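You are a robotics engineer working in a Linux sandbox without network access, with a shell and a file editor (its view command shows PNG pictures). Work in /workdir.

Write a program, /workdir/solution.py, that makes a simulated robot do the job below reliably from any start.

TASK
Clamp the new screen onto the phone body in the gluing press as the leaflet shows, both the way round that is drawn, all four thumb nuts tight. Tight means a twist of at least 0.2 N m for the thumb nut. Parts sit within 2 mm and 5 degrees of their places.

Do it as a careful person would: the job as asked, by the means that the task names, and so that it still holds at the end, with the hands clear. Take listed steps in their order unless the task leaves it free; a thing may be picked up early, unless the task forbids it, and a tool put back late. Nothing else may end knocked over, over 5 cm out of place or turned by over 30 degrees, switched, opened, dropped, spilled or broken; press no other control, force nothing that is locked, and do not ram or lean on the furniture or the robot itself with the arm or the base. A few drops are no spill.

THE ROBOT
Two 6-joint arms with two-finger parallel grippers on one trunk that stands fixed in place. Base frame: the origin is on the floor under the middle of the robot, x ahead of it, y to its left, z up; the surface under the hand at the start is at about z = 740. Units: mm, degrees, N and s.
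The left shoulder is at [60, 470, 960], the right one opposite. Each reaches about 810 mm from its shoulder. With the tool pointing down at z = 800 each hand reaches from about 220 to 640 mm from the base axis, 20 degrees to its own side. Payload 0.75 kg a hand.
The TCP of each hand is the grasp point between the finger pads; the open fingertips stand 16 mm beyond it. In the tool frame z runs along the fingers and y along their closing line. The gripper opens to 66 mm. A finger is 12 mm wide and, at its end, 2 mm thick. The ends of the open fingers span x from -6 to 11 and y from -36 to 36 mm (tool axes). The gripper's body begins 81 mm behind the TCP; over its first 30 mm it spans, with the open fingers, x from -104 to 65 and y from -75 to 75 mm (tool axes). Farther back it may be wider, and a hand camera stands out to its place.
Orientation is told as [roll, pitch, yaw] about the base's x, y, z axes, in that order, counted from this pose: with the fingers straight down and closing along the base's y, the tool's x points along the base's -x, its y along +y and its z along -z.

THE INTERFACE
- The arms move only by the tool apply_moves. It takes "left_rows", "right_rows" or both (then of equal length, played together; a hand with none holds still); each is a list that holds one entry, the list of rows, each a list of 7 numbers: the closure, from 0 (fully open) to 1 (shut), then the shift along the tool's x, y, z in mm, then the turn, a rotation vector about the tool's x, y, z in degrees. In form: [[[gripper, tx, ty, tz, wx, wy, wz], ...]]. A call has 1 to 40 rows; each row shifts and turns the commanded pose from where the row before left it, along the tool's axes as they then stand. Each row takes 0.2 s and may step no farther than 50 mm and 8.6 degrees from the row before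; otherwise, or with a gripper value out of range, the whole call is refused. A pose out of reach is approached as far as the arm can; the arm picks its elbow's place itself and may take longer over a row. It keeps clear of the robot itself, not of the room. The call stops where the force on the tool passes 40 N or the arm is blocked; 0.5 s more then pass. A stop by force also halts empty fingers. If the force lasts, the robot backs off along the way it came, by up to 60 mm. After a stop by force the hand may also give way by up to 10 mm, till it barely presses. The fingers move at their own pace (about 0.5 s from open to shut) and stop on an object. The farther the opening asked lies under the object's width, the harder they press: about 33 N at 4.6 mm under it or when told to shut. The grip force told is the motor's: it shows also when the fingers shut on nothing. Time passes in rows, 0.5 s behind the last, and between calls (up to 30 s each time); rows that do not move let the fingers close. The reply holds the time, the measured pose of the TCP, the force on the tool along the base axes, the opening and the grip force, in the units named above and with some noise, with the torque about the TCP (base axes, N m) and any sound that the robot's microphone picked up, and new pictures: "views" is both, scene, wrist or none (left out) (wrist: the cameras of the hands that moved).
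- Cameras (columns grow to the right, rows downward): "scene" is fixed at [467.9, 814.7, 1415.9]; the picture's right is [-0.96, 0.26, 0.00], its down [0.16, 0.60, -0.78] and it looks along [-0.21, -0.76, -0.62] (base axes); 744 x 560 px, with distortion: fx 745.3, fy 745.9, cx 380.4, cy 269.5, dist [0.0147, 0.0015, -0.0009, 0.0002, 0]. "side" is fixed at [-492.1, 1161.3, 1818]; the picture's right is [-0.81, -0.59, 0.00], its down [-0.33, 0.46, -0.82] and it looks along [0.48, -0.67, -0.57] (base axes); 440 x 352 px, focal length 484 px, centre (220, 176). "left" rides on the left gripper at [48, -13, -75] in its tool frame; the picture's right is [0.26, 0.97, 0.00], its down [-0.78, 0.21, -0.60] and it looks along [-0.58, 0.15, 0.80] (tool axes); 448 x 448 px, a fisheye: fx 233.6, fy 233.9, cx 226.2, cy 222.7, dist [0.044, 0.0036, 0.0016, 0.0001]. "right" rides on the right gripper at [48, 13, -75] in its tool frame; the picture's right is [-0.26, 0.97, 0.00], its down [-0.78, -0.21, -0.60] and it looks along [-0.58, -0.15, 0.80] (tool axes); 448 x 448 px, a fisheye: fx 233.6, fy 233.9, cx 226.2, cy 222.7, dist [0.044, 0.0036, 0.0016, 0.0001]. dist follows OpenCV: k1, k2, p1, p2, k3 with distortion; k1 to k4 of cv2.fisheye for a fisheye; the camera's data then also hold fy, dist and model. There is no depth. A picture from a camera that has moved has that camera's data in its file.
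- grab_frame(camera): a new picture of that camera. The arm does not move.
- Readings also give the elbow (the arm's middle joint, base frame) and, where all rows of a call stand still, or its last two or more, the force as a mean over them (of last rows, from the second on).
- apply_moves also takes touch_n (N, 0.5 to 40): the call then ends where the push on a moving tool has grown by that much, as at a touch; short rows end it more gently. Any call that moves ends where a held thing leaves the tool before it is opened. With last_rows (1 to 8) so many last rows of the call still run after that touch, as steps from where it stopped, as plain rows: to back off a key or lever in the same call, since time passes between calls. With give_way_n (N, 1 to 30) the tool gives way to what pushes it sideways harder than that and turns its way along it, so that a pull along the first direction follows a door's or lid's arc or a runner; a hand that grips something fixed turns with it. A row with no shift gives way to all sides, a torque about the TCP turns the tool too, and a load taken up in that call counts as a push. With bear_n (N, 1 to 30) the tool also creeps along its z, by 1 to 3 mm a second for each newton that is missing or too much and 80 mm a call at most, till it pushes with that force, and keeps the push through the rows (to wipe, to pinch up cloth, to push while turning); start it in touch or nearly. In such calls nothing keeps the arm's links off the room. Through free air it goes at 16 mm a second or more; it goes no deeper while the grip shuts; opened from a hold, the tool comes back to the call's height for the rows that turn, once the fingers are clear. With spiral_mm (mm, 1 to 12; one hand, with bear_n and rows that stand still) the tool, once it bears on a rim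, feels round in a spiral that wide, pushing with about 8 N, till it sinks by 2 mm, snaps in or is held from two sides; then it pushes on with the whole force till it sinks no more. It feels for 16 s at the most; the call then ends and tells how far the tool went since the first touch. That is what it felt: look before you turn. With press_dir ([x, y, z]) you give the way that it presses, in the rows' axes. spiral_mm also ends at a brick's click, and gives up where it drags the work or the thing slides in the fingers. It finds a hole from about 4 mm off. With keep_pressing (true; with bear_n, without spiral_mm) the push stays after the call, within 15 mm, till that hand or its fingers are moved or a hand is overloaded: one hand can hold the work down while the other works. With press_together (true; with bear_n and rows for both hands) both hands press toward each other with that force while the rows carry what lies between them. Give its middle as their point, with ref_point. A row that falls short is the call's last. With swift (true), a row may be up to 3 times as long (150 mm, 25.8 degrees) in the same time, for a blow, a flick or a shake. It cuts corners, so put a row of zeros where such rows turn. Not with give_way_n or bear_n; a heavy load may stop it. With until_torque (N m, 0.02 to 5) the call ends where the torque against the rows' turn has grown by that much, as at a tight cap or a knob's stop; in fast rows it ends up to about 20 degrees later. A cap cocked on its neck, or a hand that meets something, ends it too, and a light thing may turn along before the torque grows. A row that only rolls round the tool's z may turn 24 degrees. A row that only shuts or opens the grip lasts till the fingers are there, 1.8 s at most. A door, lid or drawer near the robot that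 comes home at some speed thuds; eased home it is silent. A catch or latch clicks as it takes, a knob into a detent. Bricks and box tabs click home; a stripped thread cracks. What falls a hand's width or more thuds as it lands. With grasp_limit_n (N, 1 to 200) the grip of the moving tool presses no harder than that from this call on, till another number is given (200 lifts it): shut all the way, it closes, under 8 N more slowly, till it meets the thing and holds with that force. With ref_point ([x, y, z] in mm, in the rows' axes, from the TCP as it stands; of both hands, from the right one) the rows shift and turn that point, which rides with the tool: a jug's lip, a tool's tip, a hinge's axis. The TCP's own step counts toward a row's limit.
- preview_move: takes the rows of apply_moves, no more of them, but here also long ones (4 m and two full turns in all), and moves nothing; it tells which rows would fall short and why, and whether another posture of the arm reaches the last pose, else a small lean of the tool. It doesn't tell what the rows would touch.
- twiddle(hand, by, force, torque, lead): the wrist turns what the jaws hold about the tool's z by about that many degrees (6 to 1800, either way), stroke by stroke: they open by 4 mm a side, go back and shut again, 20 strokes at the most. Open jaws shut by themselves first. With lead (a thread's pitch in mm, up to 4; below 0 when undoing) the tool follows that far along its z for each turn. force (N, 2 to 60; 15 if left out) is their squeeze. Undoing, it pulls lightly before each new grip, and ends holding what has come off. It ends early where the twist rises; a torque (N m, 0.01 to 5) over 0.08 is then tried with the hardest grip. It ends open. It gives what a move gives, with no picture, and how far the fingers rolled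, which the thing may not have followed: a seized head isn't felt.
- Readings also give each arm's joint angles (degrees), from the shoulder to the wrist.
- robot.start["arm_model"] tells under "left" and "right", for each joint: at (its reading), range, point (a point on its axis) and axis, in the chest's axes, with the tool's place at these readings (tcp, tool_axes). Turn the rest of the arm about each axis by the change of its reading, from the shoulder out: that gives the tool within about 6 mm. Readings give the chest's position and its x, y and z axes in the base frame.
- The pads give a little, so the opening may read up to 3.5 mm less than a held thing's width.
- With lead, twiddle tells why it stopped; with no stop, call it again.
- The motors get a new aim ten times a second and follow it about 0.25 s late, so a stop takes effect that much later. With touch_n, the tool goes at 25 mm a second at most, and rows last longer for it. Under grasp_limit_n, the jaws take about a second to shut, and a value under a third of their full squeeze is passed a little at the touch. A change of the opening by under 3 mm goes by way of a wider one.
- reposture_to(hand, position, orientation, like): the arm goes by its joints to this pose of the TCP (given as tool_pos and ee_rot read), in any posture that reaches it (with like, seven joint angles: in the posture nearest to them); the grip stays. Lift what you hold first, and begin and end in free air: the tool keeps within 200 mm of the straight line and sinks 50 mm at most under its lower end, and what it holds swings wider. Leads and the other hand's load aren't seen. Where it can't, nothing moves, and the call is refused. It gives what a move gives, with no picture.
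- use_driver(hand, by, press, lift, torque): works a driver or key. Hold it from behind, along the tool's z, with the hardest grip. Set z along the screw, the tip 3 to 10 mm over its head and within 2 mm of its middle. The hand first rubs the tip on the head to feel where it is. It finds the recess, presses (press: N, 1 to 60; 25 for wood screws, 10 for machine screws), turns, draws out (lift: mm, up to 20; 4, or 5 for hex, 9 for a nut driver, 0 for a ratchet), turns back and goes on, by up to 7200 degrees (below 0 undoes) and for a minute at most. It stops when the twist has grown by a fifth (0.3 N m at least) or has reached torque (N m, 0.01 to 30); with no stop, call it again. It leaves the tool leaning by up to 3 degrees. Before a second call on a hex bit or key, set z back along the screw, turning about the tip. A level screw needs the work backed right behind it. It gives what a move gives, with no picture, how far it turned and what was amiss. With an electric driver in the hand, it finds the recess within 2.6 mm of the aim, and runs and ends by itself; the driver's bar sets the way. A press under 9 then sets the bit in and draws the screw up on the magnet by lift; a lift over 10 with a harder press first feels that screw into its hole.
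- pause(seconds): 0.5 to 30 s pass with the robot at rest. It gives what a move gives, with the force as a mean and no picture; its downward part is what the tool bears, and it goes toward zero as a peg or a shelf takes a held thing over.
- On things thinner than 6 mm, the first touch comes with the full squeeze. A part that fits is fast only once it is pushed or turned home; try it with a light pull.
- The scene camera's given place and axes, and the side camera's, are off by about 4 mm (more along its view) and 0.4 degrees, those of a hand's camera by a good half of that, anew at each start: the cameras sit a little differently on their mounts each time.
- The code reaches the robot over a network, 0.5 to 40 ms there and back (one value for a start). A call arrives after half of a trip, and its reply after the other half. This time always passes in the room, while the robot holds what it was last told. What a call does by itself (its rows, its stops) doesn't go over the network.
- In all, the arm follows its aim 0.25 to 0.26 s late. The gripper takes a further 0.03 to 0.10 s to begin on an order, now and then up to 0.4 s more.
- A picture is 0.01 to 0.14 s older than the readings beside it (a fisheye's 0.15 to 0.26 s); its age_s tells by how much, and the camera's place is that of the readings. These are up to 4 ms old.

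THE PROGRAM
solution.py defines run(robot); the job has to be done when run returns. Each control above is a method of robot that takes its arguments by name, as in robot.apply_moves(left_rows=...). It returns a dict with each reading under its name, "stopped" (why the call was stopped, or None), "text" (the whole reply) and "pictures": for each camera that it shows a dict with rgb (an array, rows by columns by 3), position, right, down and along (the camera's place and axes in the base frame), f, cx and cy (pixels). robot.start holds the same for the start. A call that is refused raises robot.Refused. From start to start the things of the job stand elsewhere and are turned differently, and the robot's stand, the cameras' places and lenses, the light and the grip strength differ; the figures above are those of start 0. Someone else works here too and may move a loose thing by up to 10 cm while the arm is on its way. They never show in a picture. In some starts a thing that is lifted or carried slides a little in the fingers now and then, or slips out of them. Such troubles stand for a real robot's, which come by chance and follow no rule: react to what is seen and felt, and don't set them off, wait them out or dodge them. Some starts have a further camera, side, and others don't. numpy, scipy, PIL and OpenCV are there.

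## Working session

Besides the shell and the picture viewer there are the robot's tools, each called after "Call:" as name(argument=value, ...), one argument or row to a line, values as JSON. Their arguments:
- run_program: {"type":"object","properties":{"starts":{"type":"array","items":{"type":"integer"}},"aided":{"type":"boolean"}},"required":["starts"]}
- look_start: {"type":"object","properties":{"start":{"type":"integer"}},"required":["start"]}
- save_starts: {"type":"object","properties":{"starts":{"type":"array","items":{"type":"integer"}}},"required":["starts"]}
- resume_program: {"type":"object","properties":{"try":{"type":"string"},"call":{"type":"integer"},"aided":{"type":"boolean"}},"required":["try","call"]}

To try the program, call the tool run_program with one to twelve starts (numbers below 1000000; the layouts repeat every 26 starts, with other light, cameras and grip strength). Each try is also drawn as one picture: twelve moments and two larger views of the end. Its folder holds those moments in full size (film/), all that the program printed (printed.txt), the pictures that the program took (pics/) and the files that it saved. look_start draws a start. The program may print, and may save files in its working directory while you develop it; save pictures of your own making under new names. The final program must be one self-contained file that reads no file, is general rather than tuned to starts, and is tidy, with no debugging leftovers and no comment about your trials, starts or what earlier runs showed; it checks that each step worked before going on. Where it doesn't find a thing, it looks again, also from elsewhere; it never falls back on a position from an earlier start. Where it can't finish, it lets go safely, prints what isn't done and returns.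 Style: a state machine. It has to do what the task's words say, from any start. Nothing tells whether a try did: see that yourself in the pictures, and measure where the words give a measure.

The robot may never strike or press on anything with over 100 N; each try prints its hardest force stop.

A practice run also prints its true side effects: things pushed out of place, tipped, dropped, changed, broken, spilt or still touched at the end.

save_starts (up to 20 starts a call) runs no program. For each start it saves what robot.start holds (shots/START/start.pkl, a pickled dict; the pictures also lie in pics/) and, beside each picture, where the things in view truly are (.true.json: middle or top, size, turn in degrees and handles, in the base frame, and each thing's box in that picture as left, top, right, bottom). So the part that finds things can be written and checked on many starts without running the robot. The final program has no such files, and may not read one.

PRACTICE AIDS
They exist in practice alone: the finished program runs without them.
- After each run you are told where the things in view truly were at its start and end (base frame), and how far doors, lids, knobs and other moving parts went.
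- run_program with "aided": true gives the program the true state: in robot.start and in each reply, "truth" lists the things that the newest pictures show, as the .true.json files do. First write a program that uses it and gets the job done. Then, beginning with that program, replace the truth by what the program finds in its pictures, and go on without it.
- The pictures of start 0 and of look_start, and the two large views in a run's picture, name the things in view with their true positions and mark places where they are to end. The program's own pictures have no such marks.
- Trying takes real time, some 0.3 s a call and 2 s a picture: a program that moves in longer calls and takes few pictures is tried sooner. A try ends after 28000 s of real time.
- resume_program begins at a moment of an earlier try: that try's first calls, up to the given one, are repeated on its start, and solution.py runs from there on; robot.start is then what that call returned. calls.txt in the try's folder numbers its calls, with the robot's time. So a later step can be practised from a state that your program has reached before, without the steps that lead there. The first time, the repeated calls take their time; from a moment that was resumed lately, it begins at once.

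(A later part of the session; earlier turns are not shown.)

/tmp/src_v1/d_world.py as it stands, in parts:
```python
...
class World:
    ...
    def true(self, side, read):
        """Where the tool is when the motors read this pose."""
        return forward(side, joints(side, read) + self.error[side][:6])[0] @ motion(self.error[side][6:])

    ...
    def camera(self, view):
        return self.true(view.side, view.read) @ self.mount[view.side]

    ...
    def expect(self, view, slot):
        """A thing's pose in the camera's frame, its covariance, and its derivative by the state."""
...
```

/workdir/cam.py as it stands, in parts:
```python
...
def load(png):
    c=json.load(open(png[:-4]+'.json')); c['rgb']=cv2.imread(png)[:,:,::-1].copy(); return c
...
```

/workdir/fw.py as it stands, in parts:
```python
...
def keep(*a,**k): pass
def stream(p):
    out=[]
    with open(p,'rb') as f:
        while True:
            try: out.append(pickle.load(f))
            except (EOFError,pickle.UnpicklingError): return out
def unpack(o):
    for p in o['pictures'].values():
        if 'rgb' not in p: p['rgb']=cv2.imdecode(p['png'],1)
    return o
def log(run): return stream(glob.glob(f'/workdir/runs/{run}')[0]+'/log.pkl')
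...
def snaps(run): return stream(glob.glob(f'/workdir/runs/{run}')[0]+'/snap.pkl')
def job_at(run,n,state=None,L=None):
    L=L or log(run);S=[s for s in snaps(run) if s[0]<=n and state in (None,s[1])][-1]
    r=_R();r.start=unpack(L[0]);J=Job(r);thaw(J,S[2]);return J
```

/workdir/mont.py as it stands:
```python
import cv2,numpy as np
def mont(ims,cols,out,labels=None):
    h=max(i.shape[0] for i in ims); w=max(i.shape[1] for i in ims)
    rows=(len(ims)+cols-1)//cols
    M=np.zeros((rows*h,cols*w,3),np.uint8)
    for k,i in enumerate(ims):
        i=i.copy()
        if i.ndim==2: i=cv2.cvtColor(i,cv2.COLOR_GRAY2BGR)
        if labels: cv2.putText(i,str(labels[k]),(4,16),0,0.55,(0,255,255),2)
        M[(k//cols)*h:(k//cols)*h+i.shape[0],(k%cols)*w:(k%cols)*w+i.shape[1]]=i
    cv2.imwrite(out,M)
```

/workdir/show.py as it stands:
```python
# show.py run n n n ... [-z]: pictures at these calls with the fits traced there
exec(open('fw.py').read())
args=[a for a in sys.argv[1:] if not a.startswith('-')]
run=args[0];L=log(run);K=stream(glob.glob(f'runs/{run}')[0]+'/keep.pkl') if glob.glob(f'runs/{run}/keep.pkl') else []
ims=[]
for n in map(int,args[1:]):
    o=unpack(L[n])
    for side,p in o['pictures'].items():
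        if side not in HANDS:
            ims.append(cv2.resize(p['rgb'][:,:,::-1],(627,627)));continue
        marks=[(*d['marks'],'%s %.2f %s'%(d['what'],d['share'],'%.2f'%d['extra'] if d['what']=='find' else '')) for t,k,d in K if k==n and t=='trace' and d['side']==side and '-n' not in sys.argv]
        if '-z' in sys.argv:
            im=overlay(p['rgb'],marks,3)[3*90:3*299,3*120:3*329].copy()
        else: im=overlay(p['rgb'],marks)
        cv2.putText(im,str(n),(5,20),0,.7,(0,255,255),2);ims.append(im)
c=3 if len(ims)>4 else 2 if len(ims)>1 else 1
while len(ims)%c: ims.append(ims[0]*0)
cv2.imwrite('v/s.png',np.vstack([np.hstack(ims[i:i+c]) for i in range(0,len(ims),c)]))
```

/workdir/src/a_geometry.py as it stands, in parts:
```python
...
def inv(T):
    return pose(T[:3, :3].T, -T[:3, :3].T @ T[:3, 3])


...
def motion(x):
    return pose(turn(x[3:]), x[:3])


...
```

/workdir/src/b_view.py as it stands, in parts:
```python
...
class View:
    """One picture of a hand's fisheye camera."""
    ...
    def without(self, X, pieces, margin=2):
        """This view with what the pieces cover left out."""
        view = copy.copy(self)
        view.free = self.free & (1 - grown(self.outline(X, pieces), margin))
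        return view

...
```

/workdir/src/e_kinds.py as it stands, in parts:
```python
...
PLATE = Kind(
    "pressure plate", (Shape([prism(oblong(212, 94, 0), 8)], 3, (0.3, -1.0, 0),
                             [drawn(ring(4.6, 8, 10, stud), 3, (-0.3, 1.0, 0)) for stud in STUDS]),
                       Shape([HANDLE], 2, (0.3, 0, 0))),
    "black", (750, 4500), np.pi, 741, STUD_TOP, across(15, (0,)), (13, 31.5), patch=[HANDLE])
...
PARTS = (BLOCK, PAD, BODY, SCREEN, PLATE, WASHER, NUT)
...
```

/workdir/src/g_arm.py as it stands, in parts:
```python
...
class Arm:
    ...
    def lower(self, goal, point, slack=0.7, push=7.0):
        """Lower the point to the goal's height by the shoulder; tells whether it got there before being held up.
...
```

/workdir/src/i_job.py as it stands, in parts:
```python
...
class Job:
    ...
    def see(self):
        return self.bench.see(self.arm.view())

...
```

View /workdir/start0/pics/000_scene.png

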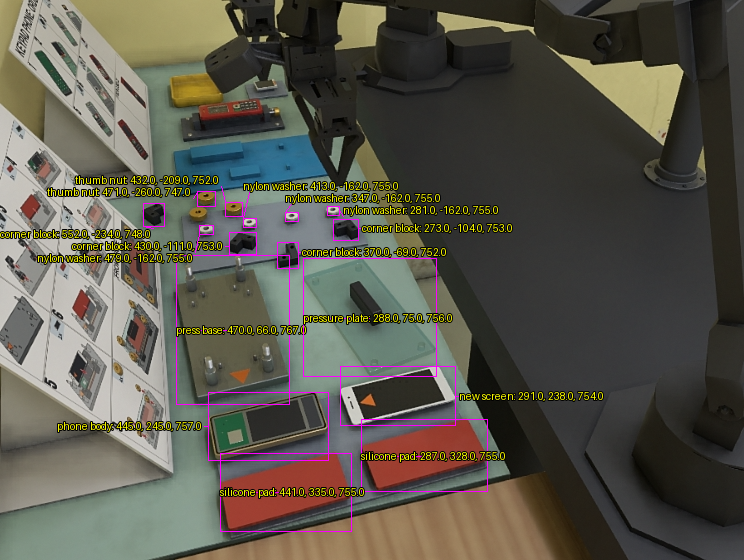

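```bash
cd /workdir && cat > t45.py <<'E'
exec(open('fw.py').read())
L=log('014_start24')
print(L[356]['text'])
print(L[356]['call'][1]['left_rows'][0][:3], len(L[356]['call'][1]['left_rows'][0]))
print(L[356].keys())
for n in list(range(350,392)):
    o=L[n]
    snd=[k for k in o if 'sound' in k]
    print(n,o['call'][0][:5],o['left_tool_pos'],o['left_opening'],o['left_gripper_force'],o['left_moment'],o['left_contact_force'],o['left_joint angles'][-1],[o[k] for k in snd], 'sound' in o['text'].lower())
E
python t45.py; cat runs/014_start24/printed.txt | tail -30
```

```text
clock: 593.3
left_tool_pos: [395.5, 205.1, 803.2]
left_ee_rot: [0.0, 2.4, -142.9]
left_contact_force: [1.9, -0.2, 0.5]
left_moment: [-0.04, 0.02, -0.37]
left_opening: 24.6
left_gripper_force: 23.8
left_joint angles: [39.4, 28.4, 0.0, 101.5, -3.2, 49.5, -101.5]
left_elbow: [209.3, 345.4, 1196.5]
right_tool_pos: [277.0, -393.1, 961.5]
right_ee_rot: [-3.0, -2.3, 1.4]
right_contact_force: [0.2, -0.6, -0.2]
right_moment: [0.0, 0.01, 0.0]
right_opening: 65.9
right_gripper_force: 0.0
right_joint angles: [22.7, -21.9, 0.0, 131.3, -3.9, 69.6, 22.6]
right_elbow: [6.1, -491.8, 1261.1]
left joints allow a turn about the tool's z of: [70.0, -270.0]
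chest position: [0.0, -0.1, 959.9]
chest axes: [[1.0, 0.0, 0.0], [0.0, 1.0, 0.0], [0.0, 0.0, 1.0]]
stopped in row 14 (left hand): the torque grew by the amount asked; the commanded pose is now the measured one
[[1.0, 4.146107033679294, -2.0535786187335816, -3.5587393029608165, 0.2690400945234451, 0.6058100804924738, 7.479718459145792], [1.0, -0.35676216958492546, -0.8498667077818141, 0.012963270313548492, 0.13466981811723228, -0.1787899380327526, 22.503342821971035], [1.0, -0.34926917202449204, -0.8520600725744316, 0.007600326270676305, 0.135775003629691, -0.17689732807792857, 22.50311767026385]] 15
dict_keys(['stopped', 'text', 'clock', 'left_tool_pos', 'left_ee_rot', 'left_contact_force', 'left_moment', 'left_opening', 'left_gripper_force', 'left_joint angles', 'left_elbow', 'right_tool_pos', 'right_ee_rot', 'right_contact_force', 'right_moment', 'right_opening', 'right_gripper_force', 'right_joint angles', 'right_elbow', "left joints allow a turn about the tool's z of", 'chest position', 'chest axes', 'stopped in row 14 (left hand)', 'truth', 'pictures', 'call'])
350 apply [394.9, 206.1, 805.1] 24.2 24.2 [0.1, -0.03, -0.03] [0.9, -2.0, 1.6] 158.2 [] False
351 apply [394.4, 205.7, 804.9] 24.2 23.8 [0.32, 0.05, -0.01] [3.1, -2.2, -2.9] -164.1 [] False
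352 apply [394.3, 205.7, 804.9] 24.2 24.5 [0.09, -0.15, -0.04] [0.0, 1.0, -3.5] -164.2 [] False
353 apply [394.2, 205.4, 805.0] 39.0 0.0 [-0.03, -0.07, -0.04] [0.7, -0.5, -0.7] -164.3 [] False
354 apply [395.8, 207.8, 804.2] 39.0 0.0 [0.11, 0.06, -0.01] [1.0, -1.1, 0.0] 158.1 [] False
355 apply [394.6, 206.8, 804.0] 24.4 23.9 [0.05, -0.1, 0.0] [-0.3, -0.2, 0.1] 158.0 [] False
356 apply [395.5, 205.1, 803.2] 24.6 23.8 [-0.04, 0.02, -0.37] [1.9, -0.2, 0.5] -101.5 [] False
357 apply [395.5, 205.0, 803.3] 24.2 23.6 [-0.04, 0.07, -0.32] [1.1, 1.6, -7.8] -100.6 [] False
358 apply [395.7, 203.4, 804.9] 39.5 0.0 [-0.08, -0.08, -0.03] [1.5, -0.2, -2.6] -98.6 [] False
359 apply [397.6, 203.7, 812.4] 39.5 0.1 [-0.08, 0.0, -0.03] [2.3, -2.9, -1.5] 161.3 [] False
360 apply [397.7, 203.9, 812.5] 39.5 0.1 [0.02, 0.07, 0.05] [2.8, -2.6, -1.1] 159.4 [] False
361 apply [397.6, 204.0, 812.5] 39.5 0.0 [0.0, 0.05, 0.05] [3.0, -2.1, -1.7] 159.0 [] False
362 apply [399.2, 205.4, 812.6] 39.5 0.0 [0.07, 0.1, 0.03] [3.8, -2.6, -0.6] 159.1 [] False
363 apply [399.5, 205.6, 812.2] 39.5 0.1 [-0.03, 0.0, 0.02] [0.8, 0.3, -0.5] 159.0 [] False
364 apply [399.4, 205.8, 812.3] 39.5 0.1 [0.04, 0.06, -0.01] [-1.0, 0.0, 1.3] 159.0 [] False
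365 apply [396.5, 203.7, 811.8] 24.2 24.4 [0.02, -0.06, 0.07] [-5.0, 1.5, 5.6] 159.1 [] False
366 apply [396.5, 203.8, 811.8] 24.2 24.6 [0.05, -0.24, 0.19] [-3.8, 1.5, 1.2] 158.7 [] False
367 apply [396.5, 203.7, 811.8] 24.2 24.5 [-0.03, 0.14, 0.34] [-2.0, -1.4, 3.2] 158.4 [] False
368 apply [396.5, 203.5, 811.8] 24.3 23.5 [-0.06, -0.16, 0.31] [-2.7, 0.0, -0.4] 156.8 [] False
369 apply [396.7, 203.2, 811.8] 24.5 23.8 [0.04, 0.1, 0.32] [-1.6, -1.0, 2.8] 155.4 [] False
370 apply [396.6, 202.8, 811.6] 24.8 24.3 [0.01, -0.1, 0.31] [-1.4, -2.7, 1.4] 153.7 [] False
371 apply [396.8, 202.4, 811.6] 24.8 24.0 [-0.06, -0.18, 0.26] [-1.9, -0.7, -0.2] 151.4 [] False
372 apply [396.8, 202.4, 811.8] 24.9 24.2 [0.0, -0.06, 0.31] [-0.1, -3.5, 0.2] 150.2 [] False
373 apply [396.8, 202.1, 811.8] 24.9 24.1 [0.07, -0.09, 0.28] [0.1, -2.8, -0.1] 148.5 [] False
374 apply [396.7, 201.1, 811.9] 24.2 24.3 [-0.03, 0.01, -0.05] [0.4, -3.6, 0.1] 144.9 [] False
375 apply [396.5, 200.7, 811.9] 23.9 23.7 [-0.02, -0.04, -0.04] [1.2, -4.6, 0.0] 143.3 [] False
376 apply [396.4, 200.3, 811.7] 23.6 23.8 [0.01, 0.0, 0.02] [0.7, -5.3, 0.1] 142.3 [] False
377 apply [396.3, 200.0, 811.7] 23.1 23.8 [0.0, -0.02, 0.04] [-0.5, -4.5, 0.7] 140.8 [] False
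378 apply [395.9, 199.9, 812.0] 23.2 23.8 [-0.01, 0.01, 0.03] [0.6, -4.4, -0.5] 139.4 [] False
379 apply [396.1, 198.8, 811.9] 22.7 23.2 [-0.03, 0.08, 0.08] [1.5, -6.0, 0.5] 138.1 [] False
380 apply [396.0, 197.9, 811.8] 22.0 24.2 [-0.2, -0.08, 0.09] [0.3, -5.1, -2.0] 136.8 [] False
381 apply [395.8, 197.6, 811.8] 21.4 23.7 [-0.08, -0.03, 0.16] [2.0, -6.4, -0.2] 135.5 [] False
382 apply [395.7, 197.4, 811.9] 21.3 24.1 [-0.09, 0.02, 0.14] [2.6, -6.2, 0.2] 134.2 [] False
383 apply [395.6, 197.2, 811.9] 21.5 23.8 [-0.16, -0.07, 0.12] [0.3, -4.8, 0.5] 133.0 [] False
384 apply [395.5, 196.9, 811.9] 21.4 23.7 [-0.12, -0.08, 0.17] [0.0, -5.5, 0.5] 131.5 [] False
385 apply [395.3, 196.4, 812.0] 21.2 24.0 [-0.15, -0.11, 0.2] [0.1, -5.0, -0.1] 130.2 [] False
386 apply [395.2, 196.2, 812.1] 21.3 24.4 [-0.07, -0.02, 0.22] [1.5, -6.7, 0.5] 128.7 [] False
387 apply [393.0, 190.6, 812.7] 0.2 17.4 [-0.15, -0.01, -0.01] [0.2, -9.3, 0.8] 126.0 [] False
388 apply [392.7, 190.4, 812.7] 0.2 17.1 [0.04, 0.06, 0.03] [0.4, -0.8, 0.0] 126.3 [] False
389 apply [393.2, 190.5, 812.7] 13.0 0.1 [-0.05, -0.08, -0.03] [-0.8, 0.1, -0.1] 126.1 [] False
390 apply [395.9, 189.3, 859.1] 13.0 0.0 [-0.11, -0.05, -0.03] [0.0, -0.7, -2.7] 126.5 [] False
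391 repos [395.6, 189.3, 859.3] 13.0 0.0 [0.03, -0.01, 0.01] [-0.7, 0.2, -0.5] 126.4 [] False
300 487s TROUBLE the press is not to be seen
388 620s TROUBLE the left arm was stopped: stopped in row 1 (left hand): the held thing left the tool; the commanded pose is now the measured one
401 642s TROUBLE the press is not to be seen
404 645s TROUBLE the press is not to be seen
407 648s TROUBLE the press is not to be seen
410 652s TROUBLE the press is not to be seen
413 655s TROUBLE the press is not to be seen
Not done: 4 x thumb nut
cpu 90 s
```

```bash
cd /workdir && for s in 24 8 13; do echo == $s; grep -E "plan washer|STATE seek|TROUBLE|found off|gripped|STATE survey|check washer|laid at" runs/014_start$s/notes.txt | awk '$1>60' | cut -c1-150 | head -60; done
```

```text
== 24
61 118s STATE seek
62 121s plan washer [ 485.69 -121.7   749.2 ] right cost 0.4 lean 7 width 20 place [ 92.  -34.3]
63 125s STATE seek
66 133s plan washer [ 347.21 -119.37  757.64] right cost 0.4 lean 7 width 20 place [ 92.  -34.3]
67 137s    found off by [ 5.5   3.4  -5.05] lean 0
67 137s plan washer [ 352.71 -115.97  752.6 ] right cost 0.4 lean 7 width 20 place [ 92.  -34.3]
74 144s    gripped 18.80 [-1.72 -1.44  1.73 -0.15  0.17 -0.06]
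86 158s    check washer 0.59 26 [1.66 0.29 0.8  0.17 0.19 0.  ]
86 158s plan washer [ 282.15 -118.8   758.18] left cost 1.5 lean 14 width 20 place [-92.   34.3]
88 166s    found off by [ 7.87 -0.22 -3.44] lean 0
88 166s plan washer [ 290.02 -119.03  754.74] left cost 1.5 lean 14 width 20 place [-92.   34.3]
93 171s    gripped 18.40 [-0.18  1.5   0.3   0.19 -0.12  0.16]
145 244s    check washer 0.68 30 [-0.59 -1.    0.77  0.16 -0.02 -0.  ]
145 244s plan washer [ 417.91 -118.66  750.7 ] right cost 3.0 lean 14 width 20 place [92.  34.3]
147 250s    found off by [3.76 4.16 3.16] lean 0
147 250s plan washer [ 421.66 -114.51  753.86] right cost 3.0 lean 14 width 20 place [92.  34.3]
153 256s    gripped 18.90 [-0.46  1.68 -0.53  0.02 -0.33 -0.01]
233 360s    check washer 0.55 24 [-0.47 -1.02 -0.6   0.21  0.18 -0.  ]
233 360s STATE survey
241 396s plan washer [ 490.9  -115.88  748.98] right cost 4.0 lean 0 width 20 spot [270.52  17.15]
242 402s    found off by [-4.8  -0.64  4.07] lean 0
242 402s plan washer [ 486.1  -116.52  753.05] right cost 4.0 lean 0 width 20 spot [270.52  17.15]
248 409s    gripped 18.30 [-0.83  1.47  1.75  0.3   0.09 -0.24]
257 419s    laid at [  3.76  -7.65 -14.7   -0.88   0.53  -0.68]
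260 422s plan washer [266.76  24.79 754.21] left cost 0.0 lean 0 width 20 place [-92.  -34.3]
262 429s    found off by [-0.06 -3.57 -2.96] lean 0
262 429s plan washer [266.7   21.23 751.25] left cost 0.0 lean 0 width 20 place [-92.  -34.3]
272 439s    gripped 19.00 [ 0.53  2.08 -1.79  0.26 -0.02  0.08]
289 458s    check washer 0.82 36 [ 0.09 -0.55 -0.39  0.1   0.05  0.  ]
290 462s STATE seek
292 471s    found off by [ 0.39 -0.93 -2.06] lean 0
298 478s    gripped 24.40 [-1.43 -0.76  0.57 -0.19 -0.07 -0.12]
300 487s TROUBLE the press is not to be seen
388 620s TROUBLE the left arm was stopped: stopped in row 1 (left hand): the held thing left the tool; the commanded pose is now the measured one
393 630s    found off by [-1.    2.7  -0.99] lean 0
399 637s    gripped 25.90 [-1.1  -0.74 -0.3   0.09 -0.1   0.39]
401 642s TROUBLE the press is not to be seen
404 645s TROUBLE the press is not to be seen
407 648s TROUBLE the press is not to be seen
410 652s TROUBLE the press is not to be seen
413 655s TROUBLE the press is not to be seen
== 8
62 115s    gripped 18.90 [ 2.33  1.72  2.8   0.35 -0.33 -0.02]
80 134s    check washer 0.52 23 [ 0.81  0.53 -0.15 -0.13 -0.03 -0.  ]
80 134s plan washer [ 282.68 -102.04  749.32] left cost 0.5 lean 7 width 20 place [92.  34.3]
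82 142s    found off by [-2.72 -0.29  4.82] lean 0
82 142s plan washer [ 279.96 -102.32  754.15] left cost 0.5 lean 7 width 20 place [92.  34.3]
88 148s    gripped 17.80 [-0.36 -0.05  1.71  0.23  0.11 -0.06]
106 169s    check washer 0.61 27 [ 0.17 -0.82  0.89  0.08 -0.06 -0.  ]
106 169s plan washer [ 350.04 -105.44  748.76] left cost 2.0 lean 14 width 20 place [ 92.  -34.3]
107 173s STATE seek
108 176s plan washer [ 349.71 -105.    749.21] left cost 2.0 lean 14 width 20 place [ 92.  -34.3]
109 180s STATE seek
112 187s plan washer [ 350.83 -103.72  748.53] left cost 1.9 lean 14 width 20 place [ 92.  -34.3]
113 192s STATE seek
116 199s plan washer [ 352.21 -104.92  748.52] left cost 2.1 lean 14 width 20 place [ 92.  -34.3]
117 204s STATE seek
120 211s plan washer [ 352.78 -104.28  747.56] left cost 2.1 lean 14 width 20 place [ 92.  -34.3]
121 215s STATE seek
124 223s plan washer [ 487.73 -111.41  747.48] right cost 2.7 lean 14 width 20 place [-92.  -34.3]
126 231s    found off by [-10.89   1.94   4.98] lean 0
126 231s plan washer [ 476.83 -109.48  752.46] right cost 2.7 lean 14 width 20 place [-92.  -34.3]
132 238s    gripped 19.00 [ 0.15 -0.39  0.52  0.16  0.18  0.08]
147 254s    check washer 0.50 22 [ 0.1  -0.16  1.34 -0.01 -0.06  0.  ]
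147 254s plan washer [452.04  49.48 751.18] left cost 1000.0 lean 0 width 20 place [ 92.  -34.3]
147 254s STATE survey
155 299s plan washer [ 348.16 -104.82  748.75] left cost 1.9 lean 14 width 20 place [ 92.  -34.3]
157 312s STATE seek
159 318s plan washer [433.12  43.33 749.  ] left cost 1000.0 lean 0 width 20 place [ 92.  -34.3]
159 318s STATE survey
166 356s plan washer [ 348.24 -104.82  748.08] left cost 1.9 lean 14 width 20 place [ 92.  -34.3]
168 369s STATE seek
171 376s plan washer [ 353.37 -103.25  747.93] left cost 2.0 lean 14 width 20 place [ 92.  -34.3]
172 381s STATE seek
175 389s plan washer [ 354.21 -102.87  747.28] left cost 2.0 lean 14 width 20 place [ 92.  -34.3]
176 394s STATE seek
179 401s plan washer [ 353.06 -103.15  748.73] left cost 1.9 lean 14 width 20 place [ 92.  -34.3]
180 405s STATE seek
183 413s plan washer [ 353.53 -103.17  748.09] left cost 2.0 lean 14 width 20 place [ 92.  -34.3]
184 417s STATE seek
187 424s plan washer [ 353.42 -103.13  747.8 ] left cost 2.0 lean 14 width 20 place [ 92.  -34.3]
188 428s STATE seek
191 435s plan washer [ 353.19 -102.94  748.16] left cost 1000.0 lean 0 width 20 place [ 92.  -34.3]
191 435s STATE survey
198 468s plan washer [ 347.63 -101.23  749.23] left cost 1000.0 lean 0 width 20 place [ 92.  -34.3]
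198 468s STATE survey
== 13
66 124s    gripped 19.10 [ 0.76  0.47  0.32  0.14 -0.19 -0.12]
81 140s    check washer 0.39 17 [-0.16  0.49  0.82 -0.06  0.08  0.  ]
81 140s plan washer [ 276.75 -112.65  752.51] left cost 1.5 lean 14 width 20 place [-92.   34.3]
83 148s    found off by [6.58 0.57 1.27] lean 0
83 148s plan washer [ 283.33 -112.08  753.78] left cost 1.5 lean 14 width 20 place [-92.   34.3]
88 154s    gripped 18.00 [-0.06  0.14  3.06  0.32  0.19  0.04]
104 173s    check washer 0.64 28 [-0.41 -0.31  1.62  0.08 -0.08  0.  ]
104 173s plan washer [ 344.42 -113.56  750.14] left cost 3.1 lean 14 width 20 place [-92.  -34.3]
105 182s    found off by [4.87 3.26 3.98] lean 0
105 182s plan washer [ 349.29 -110.3   754.12] left cost 2.9 lean 14 width 20 place [-92.  -34.3]
110 188s    gripped 19.00 [ 0.67 -0.15  2.61  0.07  0.06  0.3 ]
126 214s    check washer 0.84 37 [ 0.03 -0.69  0.34  0.13  0.04  0.  ]
126 214s plan washer [ 483.18 -110.13  748.28] right cost 3.4 lean 21 width 20 place [92.  34.3]
128 220s STATE seek
129 222s plan washer [ 484.44 -108.36  748.77] right cost 3.4 lean 21 width 20 place [92.  34.3]
130 225s STATE seek
131 226s plan washer [ 483.49 -107.89  748.76] right cost 3.4 lean 21 width 20 place [92.  34.3]
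132 230s STATE seek
133 232s plan washer [ 484.11 -107.92  747.83] right cost 3.4 lean 21 width 20 place [92.  34.3]
134 235s STATE seek
135 237s plan washer [ 484.1  -107.69  748.65] right cost 3.4 lean 21 width 20 place [92.  34.3]
136 240s STATE seek
138 244s plan washer [ 483.67 -109.49  748.26] right cost 3.4 lean 21 width 20 place [92.  34.3]
139 247s STATE seek
140 249s plan washer [ 484.72 -107.1   748.27] right cost 3.4 lean 21 width 20 place [92.  34.3]
141 252s STATE seek
142 254s plan washer [ 484.72 -107.05  748.76] right cost 3.4 lean 21 width 20 place [92.  34.3]
143 257s STATE seek
144 259s plan washer [ 484.6  -106.98  749.  ] right cost 3.4 lean 21 width 20 place [92.  34.3]
145 262s STATE seek
146 264s plan washer [ 485.28 -107.11  748.03] right cost 3.4 lean 21 width 20 place [92.  34.3]
147 268s STATE seek
148 270s plan washer [ 484.79 -107.25  748.4 ] right cost 3.4 lean 21 width 20 place [92.  34.3]
149 273s STATE seek
150 275s plan washer [ 485.36 -107.18  748.14] right cost 3.3 lean 21 width 20 place [92.  34.3]
151 278s STATE seek
152 280s plan washer [ 484.94 -106.79  748.67] right cost 3.4 lean 21 width 20 place [92.  34.3]
153 283s STATE seek
154 285s plan washer [ 485.49 -106.82  748.64] right cost 3.3 lean 21 width 20 place [92.  34.3]
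155 288s STATE seek
156 290s plan washer [ 484.92 -107.04  749.1 ] right cost 3.3 lean 21 width 20 place [92.  34.3]
157 293s STATE seek
158 295s plan washer [ 485.48 -106.86  747.98] right cost 3.3 lean 21 width 20 place [92.  34.3]
159 298s STATE seek
160 300s plan washer [ 485.1  -106.9   748.44] right cost 3.3 lean 21 width 20 place [92.  34.3]
161 304s STATE seek
163 308s plan washer [ 483.21 -109.61  748.29] right cost 3.4 lean 21 width 20 place [92.  34.3]
164 311s STATE seek
165 313s plan washer [ 485.79 -106.86  747.86] right cost 3.3 lean 21 width 20 place [92.  34.3]
166 316s STATE seek
167 318s plan washer [ 485.43 -106.63  748.01] right cost 3.3 lean 21 width 20 place [92.  34.3]
168 322s STATE seek
169 323s plan washer [ 484.88 -106.57  748.58] right cost 3.3 lean 21 width 20 place [92.  34.3]
170 327s STATE seek
171 329s plan washer [ 485.6  -107.07  748.  ] right cost 3.3 lean 21 width 20 place [92.  34.3]
172 332s STATE seek
173 334s plan washer [ 485.23 -106.85  748.24] right cost 3.3 lean 21 width 20 place [92.  34.3]
174 337s STATE seek
175 339s plan washer [ 485.31 -107.31  748.82] right cost 3.3 lean 21 width 20 place [92.  34.3]
176 342s STATE seek
```

```bash
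cd /workdir && cat > t46.py <<'E'
import json,glob,numpy as np
for s in range(26):
    T={}
    for f in glob.glob(f'shots/{s}/pics/*.true.json')+glob.glob(f'shots/{s}/*.true.json'):
        d=json.load(open(f))
        d=d if isinstance(d,list) else d.get('things',d)
        for t in d:
            T[(t['name'],tuple(np.round(t.get('centre',t.get('top')))))]=t
    w=sorted(k[1] for k in T if k[0]=='nylon washer')
    b=[(k[1],T[k].get('turn')) for k in T if k[0]=='press base']
    print(s,[tuple(int(v) for v in x) for x in w],b)
E
python t46.py
```

```text
0 [(281, -162, 755), (347, -162, 755), (413, -162, 755), (479, -162, 755)] [((np.float64(470.0), np.float64(66.0), np.float64(767.0)), None)]
1 [(331, -212, 755), (397, -212, 755), (463, -212, 755), (529, -212, 755)] [((np.float64(492.0), np.float64(5.0), np.float64(767.0)), None)]
2 [(331, -112, 755), (397, -112, 755), (463, -112, 755), (529, -112, 755)] [((np.float64(490.0), np.float64(118.0), np.float64(767.0)), None)]
3 [(281, -212, 755), (347, -212, 755), (413, -212, 755), (479, -212, 755)] [((np.float64(465.0), np.float64(22.0), np.float64(767.0)), None)]
4 [(331, -212, 755), (397, -212, 755), (463, -212, 755), (529, -212, 755)] [((np.float64(500.0), np.float64(18.0), np.float64(767.0)), None)]
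5 [(331, -162, 755), (397, -162, 755), (463, -162, 755), (529, -162, 755)] [((np.float64(523.0), np.float64(61.0), np.float64(767.0)), None)]
6 [(284, -256, 755), (350, -259, 755), (416, -262, 755), (482, -265, 755)] [((np.float64(464.0), np.float64(-36.0), np.float64(767.0)), None)]
7 [(331, -112, 755), (397, -112, 755), (463, -112, 755), (529, -112, 755)] [((np.float64(508.0), np.float64(125.0), np.float64(767.0)), None)]
8 [(285, -101, 755), (351, -104, 755), (416, -107, 755), (482, -110, 755)] [((np.float64(438.0), np.float64(117.0), np.float64(767.0)), None)]
9 [(331, -62, 755), (397, -62, 755), (463, -62, 755), (529, -62, 755)] [((np.float64(523.0), np.float64(175.0), np.float64(767.0)), None)]
10 [(331, -212, 755), (397, -212, 755), (463, -212, 755), (529, -212, 755)] [((np.float64(505.0), np.float64(15.0), np.float64(767.0)), None)]
11 [(281, -162, 755), (347, -162, 755), (413, -162, 755), (479, -162, 755)] [((np.float64(470.0), np.float64(58.0), np.float64(767.0)), None)]
12 [(323, -284, 755), (388, -272, 755), (453, -261, 755), (518, -250, 755)] [((np.float64(484.0), np.float64(-29.0), np.float64(767.0)), None)]
13 [(281, -112, 755), (347, -112, 755), (413, -112, 755), (479, -112, 755)] [((np.float64(463.0), np.float64(121.0), np.float64(767.0)), None)]
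14 [(381, -212, 755), (447, -212, 755), (513, -212, 755), (579, -212, 755)] [((np.float64(566.0), np.float64(7.0), np.float64(767.0)), None)]
15 [(331, -262, 755), (397, -262, 755), (463, -262, 755), (529, -262, 755)] [((np.float64(500.0), np.float64(-23.0), np.float64(767.0)), None)]
16 [(281, -212, 755), (347, -212, 755), (413, -212, 755), (479, -212, 755)] [((np.float64(457.0), np.float64(18.0), np.float64(767.0)), None)]
17 [(321, -159, 755), (387, -157, 755), (453, -155, 755), (518, -152, 755)] [((np.float64(507.0), np.float64(75.0), np.float64(767.0)), None)]
18 [(331, -212, 755), (397, -212, 755), (463, -212, 755), (529, -212, 755)] [((np.float64(488.0), np.float64(20.0), np.float64(767.0)), None)]
19 [(281, -162, 755), (347, -162, 755), (413, -162, 755), (479, -162, 755)] [((np.float64(458.0), np.float64(71.0), np.float64(767.0)), None)]
20 [(331, -262, 755), (397, -262, 755), (463, -262, 755), (529, -262, 755)] [((np.float64(492.0), np.float64(-36.0), np.float64(767.0)), None)]
21 [(281, -162, 755), (347, -162, 755), (413, -162, 755), (479, -162, 755)] [((np.float64(434.0), np.float64(59.0), np.float64(767.0)), None)]
22 [(281, -162, 755), (347, -162, 755), (413, -162, 755), (479, -162, 755)] [((np.float64(453.0), np.float64(64.0), np.float64(767.0)), None)]
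23 [(331, -112, 755), (397, -112, 755), (463, -112, 755), (529, -112, 755)] [((np.float64(493.0), np.float64(121.0), np.float64(767.0)), None)]
24 [(285, -119, 755), (351, -119, 755), (417, -120, 755), (483, -120, 755)] [((np.float64(431.0), np.float64(118.0), np.float64(767.0)), None)]
25 [(324, -209, 755), (390, -206, 755), (455, -202, 755), (521, -199, 755)] [((np.float64(478.0), np.float64(25.0), np.float64(767.0)), None)]
```

```bash
cd /workdir && python show.py 014_start8 107 109 -z && cp v/s.png v/a.png && python show.py 014_start13 128 130 -z && python -c "
import cv2,numpy as np
cv2.imwrite('v/s.png',np.vstack([cv2.imread('v/a.png'),cv2.imread('v/s.png')]))"
```

```text
(no output)
```

View /workdir/v/s.png

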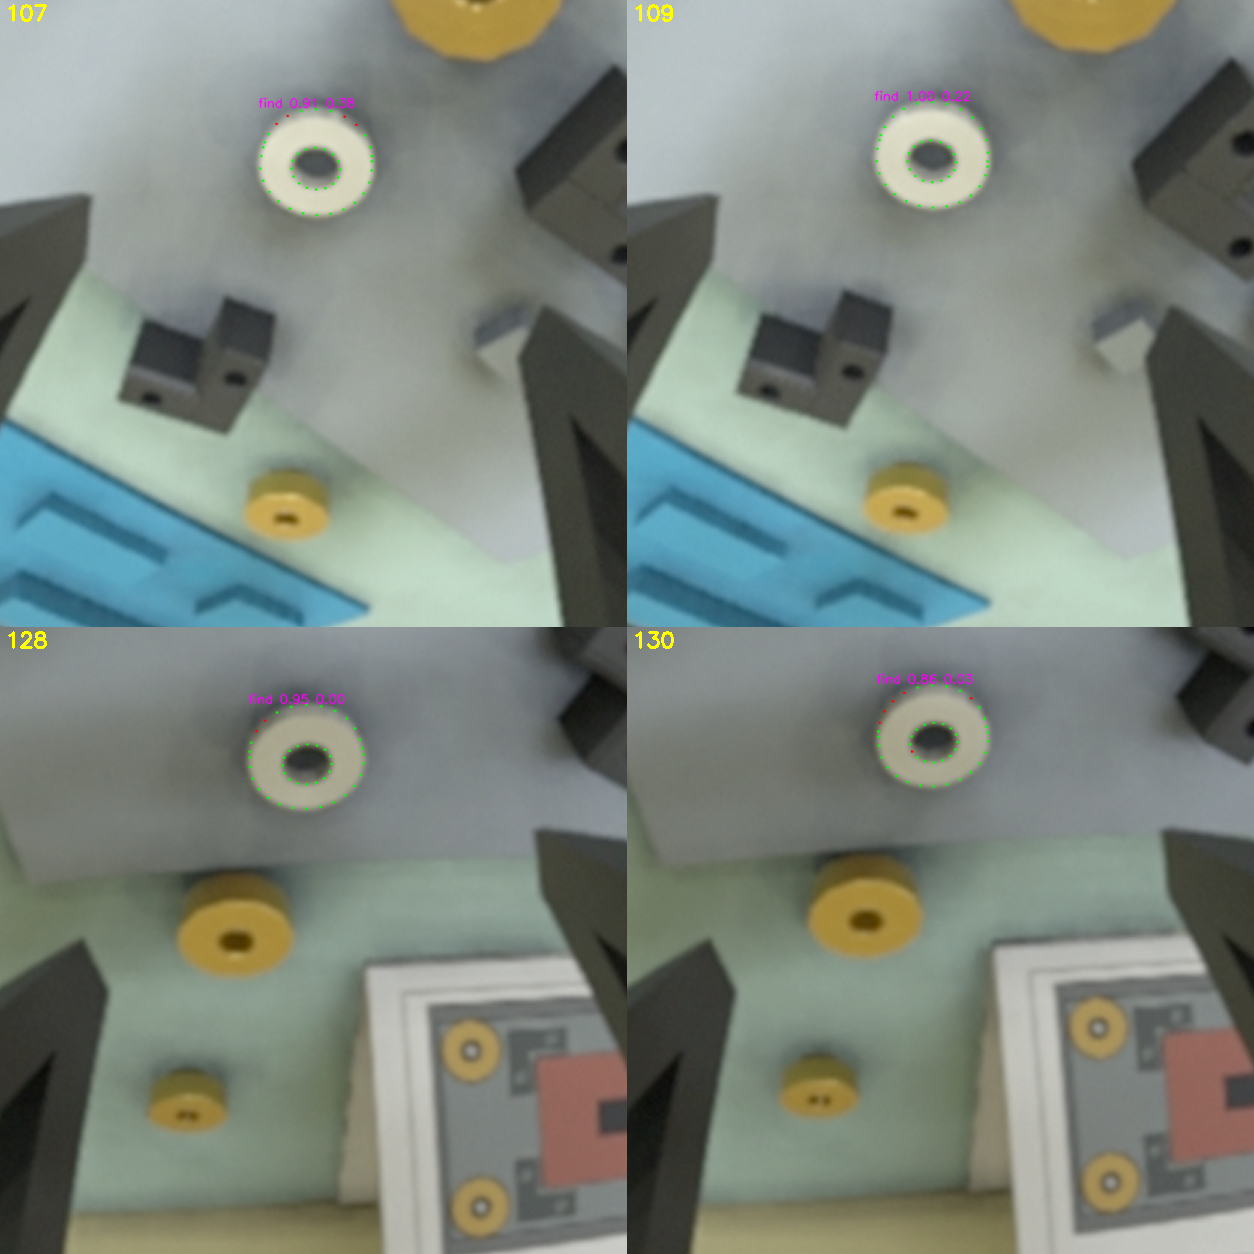

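```bash
cd /workdir && python show.py 014_start24 300 319 401 354; cat t44.py
```

```text
exec(open('fw.py').read())
# offline: press through the glass, with an old snapshot
L=log('011_start3');J=job_at('011_start3',256,'insert',L)
J.bench.placed={p:Thing(p.kind,p.pose) for p in J.bench.placed}
J.arm.take(unpack(L[257]))
t=time.time();print(J.see_press(J.see_hold()),time.time()-t)
for t in TRACE: print(t[:5])
cv2.imwrite('v/s.png',overlay(L[257]['pictures']['left']['rgb'],[(*t[5],t[0]) for t in TRACE],1.6))
P=J.planner();print([ (s,len(P.best_stroke(s,J.bench.press@p.pose)[1]),round(lean_of(P.best_stroke(s,J.bench.press@p.pose)[0])/DEG)) for p in STEPS[7] for s in HANDS])
```

View /workdir/v/s.png

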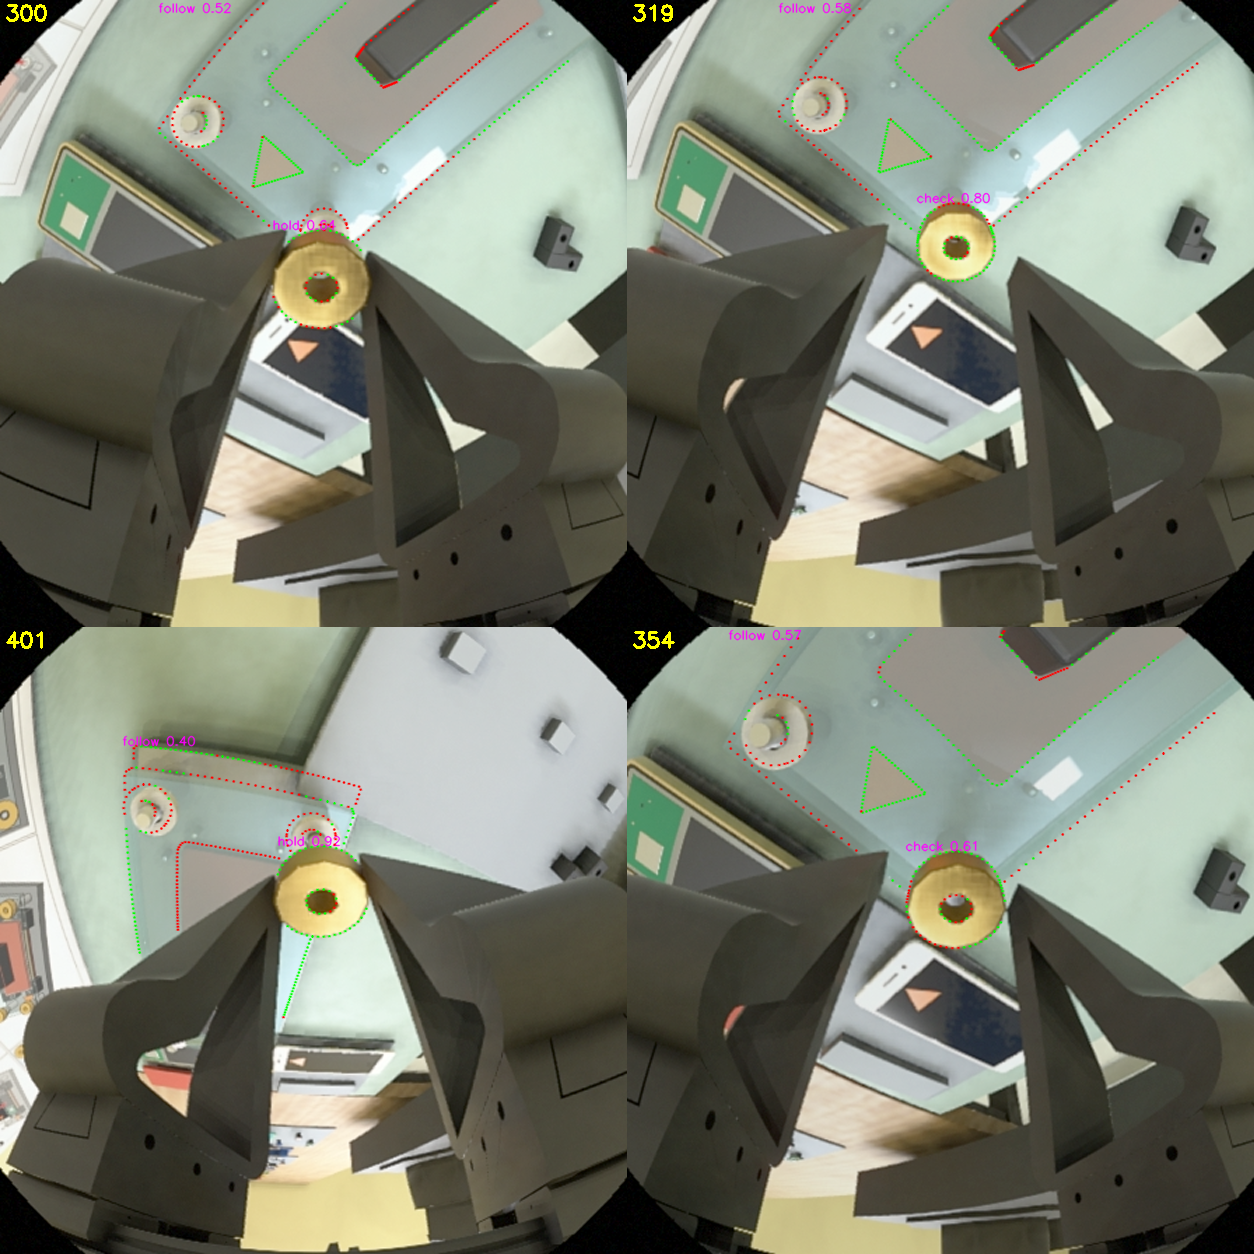

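```bash
cd /workdir && grep -E "follow press|check washer|plan washer|seated" runs/014_start16/notes.txt | awk '$1>200' | cut -c1-150 | head -50
```

```text
202 328s    seated [-0.04  0.17 -3.89 -0.36 -0.43  0.76]
205 331s    follow press 0.98 168 [-0.26  0.08 -0.07  0.04  0.08 -0.02]
215 351s    follow press 0.99 112 [-0.57  0.   -1.13  0.02  0.23 -0.08]
216 352s    follow press 0.99 122 [ 0.15  0.27  0.62  0.03 -0.14  0.01]
223 359s    seated [-0.31 -0.56 -0.95 -0.47 -0.73 -0.25]
226 362s    follow press 0.99 159 [ 0.07  0.2   0.87  0.06  0.02 -0.02]
228 366s    follow pressure plate 0.88 199 [-0.41 -0.1  -0.13  0.03  0.04  0.03]
236 376s    follow press 0.96 95 [-0.1  -0.1  -0.47 -0.02  0.05 -0.15]
237 378s    follow press 0.97 98 [-0.51 -0.03 -0.28 -0.01  0.02  0.03]
243 384s    seated [ 1.13 -0.64 -1.04 -0.05 -0.13 -0.08]
246 387s    follow press 0.19 26 [ 0.11  0.05  0.47  0.03 -0.14 -0.01]
246 387s plan washer [ 415.86 -211.83  749.57] right cost 0.0 lean 0 width 20 place [ 92.  -34.3]
248 395s plan washer [ 417.42 -211.01  752.22] right cost 0.0 lean 0 width 20 place [ 92.  -34.3]
257 406s    follow press 0.66 113 [ 0.23 -0.32 -0.55 -0.08 -0.08  0.13]
258 407s    follow press 0.67 106 [ 0.16  0.14 -0.17 -0.07  0.02  0.03]
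270 420s    seated [ 0.62 -0.44 -2.65 -0.17 -0.42  0.37]
273 424s    follow press 0.64 124 [-0.1   0.2   0.66  0.18 -0.02  0.06]
273 424s    check washer 0.57 25 [-0.56 -0.26  0.23  0.16  0.01  0.  ]
273 424s plan washer [ 478.   -225.4   747.22] right cost 0.0 lean 0 width 20 place [92.  34.3]
274 427s plan washer [ 482.61 -211.26  752.18] right cost 0.0 lean 0 width 20 place [92.  34.3]
282 437s    follow press 0.64 206 [ 0.06  0.2  -0.48  0.16 -0.15 -0.04]
283 439s    follow press 0.55 159 [-0.12 -0.33 -0.02  0.16 -0.06  0.06]
291 446s    seated [ 0.12 -0.39 -1.1   0.09  0.03 -0.01]
294 449s    follow press 0.53 149 [ 0.18 -0.1  -0.09  0.1  -0.1   0.08]
294 449s    check washer 0.45 20 [ 0.03 -0.3  -0.84 -0.   -0.07 -0.  ]
294 449s plan washer [ 281.02 -212.03  751.42] right cost 4.3 lean 7 width 20 spot [296.11  76.89]
295 453s plan washer [ 284.85 -209.62  752.41] right cost 4.3 lean 7 width 20 spot [296.11  76.89]
312 473s plan washer [297.28  77.58 742.46] left cost 0.0 lean 0 width 20 place [-92.   34.3]
314 480s plan washer [297.75  75.33 741.16] left cost 0.0 lean 0 width 20 place [-92.   34.3]
324 493s    follow press 0.85 357 [-0.06 -0.44  0.46 -0.33 -0.08  0.12]
325 494s    follow press 0.80 290 [-0.01 -0.18 -0.16  0.1  -0.07  0.  ]
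336 506s    seated [-0.1  -0.09 -0.89 -0.18 -0.39 -0.08]
339 509s    follow press 0.83 313 [-0.23 -0.14 -0.65 -0.19  0.2   0.01]
339 509s    check washer 0.64 28 [ 0.15 -0.28  1.14  0.02  0.1  -0.  ]
339 509s plan washer [ 348.77 -213.38  748.69] right cost 4.3 lean 7 width 20 spot [296.11  76.89]
342 519s    follow press 0.00 0 [0. 0. 0. 0. 0. 0.]
342 519s plan washer [ 354.35 -210.27  748.25] right cost 4.2 lean 7 width 20 spot [296.11  76.89]
343 523s plan washer [ 351.77 -210.04  751.79] right cost 4.3 lean 7 width 20 spot [296.11  76.89]
359 541s plan washer [295.16  76.14 742.3 ] left cost 0.0 lean 0 width 20 place [-92.  -34.3]
361 548s plan washer [295.63  74.36 741.17] left cost 0.0 lean 0 width 20 place [-92.  -34.3]
371 560s    follow press 0.67 128 [-0.4  -0.71  0.41 -0.03  0.02  0.1 ]
372 562s    follow press 0.56 97 [ 0.17 -0.02 -0.21  0.    0.03  0.03]
383 574s    seated [ 0.32 -0.47 -0.41 -0.34 -0.2  -0.17]
386 576s    follow press 0.70 185 [ 0.34 -0.48  0.43 -0.04 -0.07  0.01]
386 576s    check washer 0.80 35 [-0.4  -0.13  0.06  0.1  -0.02  0.  ]
398 600s    follow press 0.44 194 [-1.06 -0.45  0.63  0.01  0.2   0.1 ]
401 604s    follow press 0.40 187 [-0.82 -0.79  0.24 -0.07  0.2   0.11]
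404 607s    follow press 0.40 178 [ 0.41 -0.91 -1.97  0.12 -0.2   0.19]
407 610s    follow press 0.42 187 [-0.5  -0.23  0.86 -0.07  0.33  0.05]
410 614s    follow press 0.39 178 [-0.96 -0.09  0.85 -0.02  0.32  0.08]
```

```bash
cd /workdir && python show.py 014_start16 246 283 372 398
```

```text
(no output)
```

View /workdir/v/s.png

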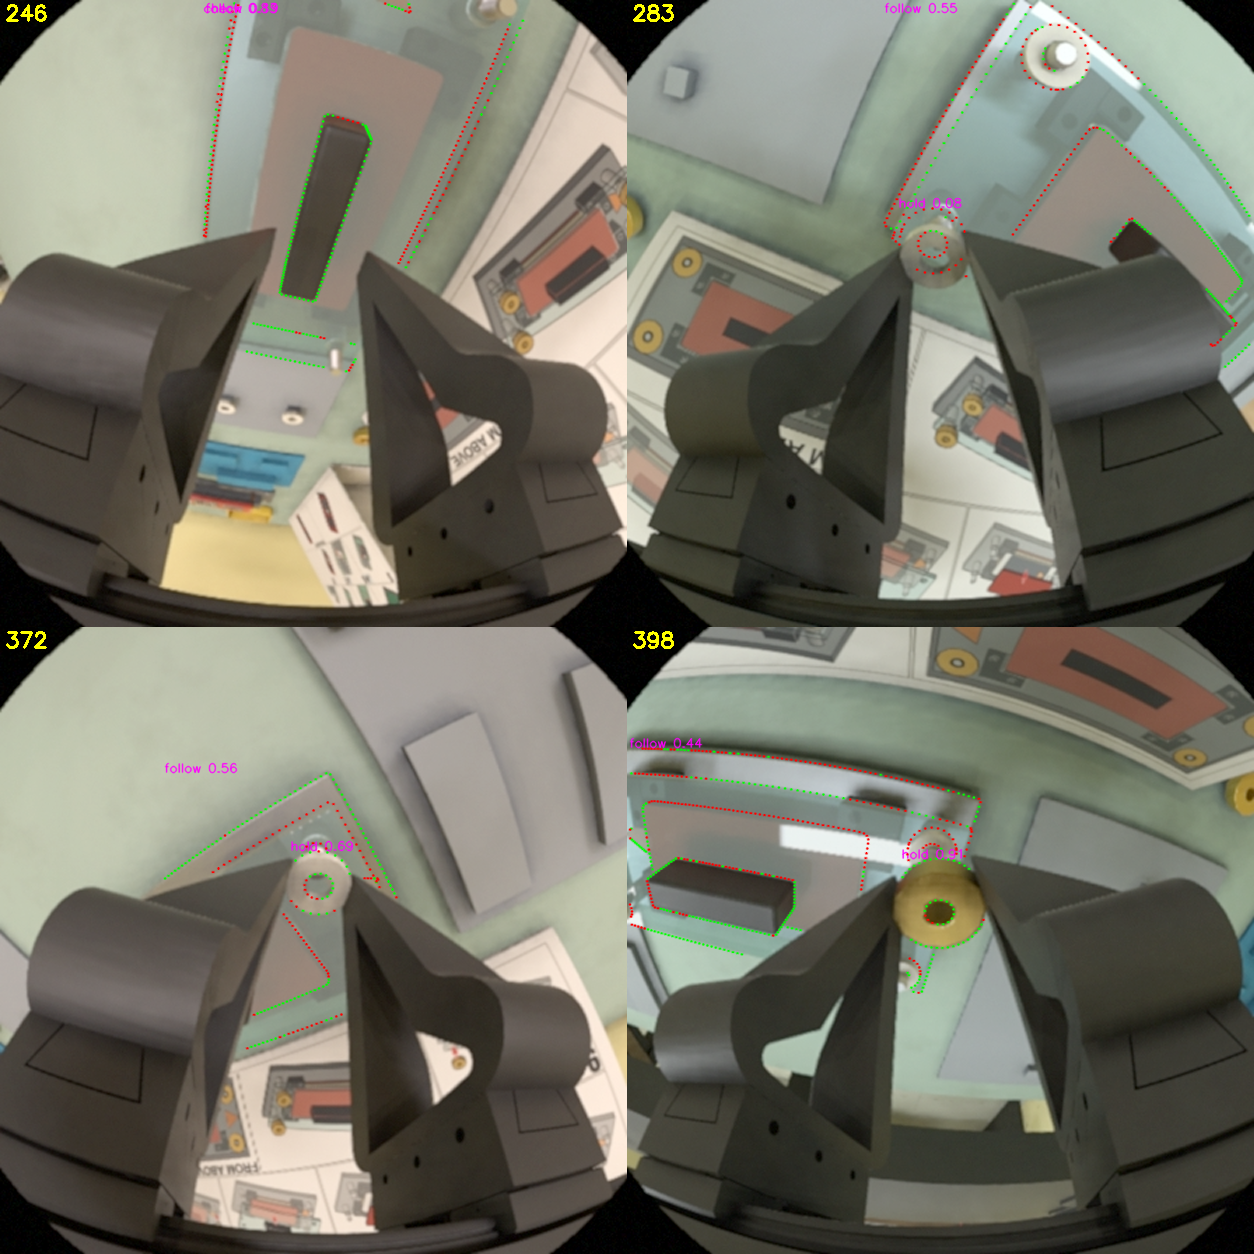

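```bash
cd /workdir && cat > t47.py <<'E'
exec(open('fw.py').read())
# dataset: pictures with the plate on, with the state at that time
D=[]
for run in ['014_start16','014_start21','014_start3','014_start24','014_start8','014_start13']:
    L=log(run);K=stream(f'runs/{run}/keep.pkl');S=snaps(run)
    for t,n,d in K:
        if t!='trace' or d['what']!='follow' or d['kind']!='press' or d['count']<15: continue
        s=[x for x in S if x[0]<n][-1]
        J=job_at(run,n-1,None,L)
        placed=list(J.bench.placed.values())
        if not any(p.kind is PLATE for p in placed): continue
        v=J.bench.see(View(d['side'],unpack(L[n])))
        hold=[e for tt,k,e in K if k==n and tt=='trace' and e['what']=='hold']
        kind=None
        if hold:
            kind={k.name:k for k in PARTS}[hold[0]['kind']]
            raw=v
            v=v.without(hold[0]['X'],kind.pieces)
        X0=d['X']@inv(motion(d['extra']))
        S0=J.world.expect(v,'press')[1]
        D.append(dict(run=run,n=n,side=d['side'],X=d['X'],X0=X0,S=S0,placed=[(p.kind.name,p.pose) for p in placed],share=d['share'],
           reply={k:v_ for k,v_ in L[n].items() if k!='truth'},free=v.free,hold=(kind.name,hold[0]['X'],raw.free) if hold else None,cam=J.world.camera(v),truth=L[n].get('truth')))
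    print(run,len(D))
pickle.dump(D,open('glass.pkl','wb'))
E
python t47.py; ls -la glass.pkl
```

```text
014_start16 18
014_start21 33
014_start3 55
014_start24 97
014_start8 156
014_start13 230
-rw-r--r-- 1 agent agent 257860691 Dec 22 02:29 glass.pkl
```

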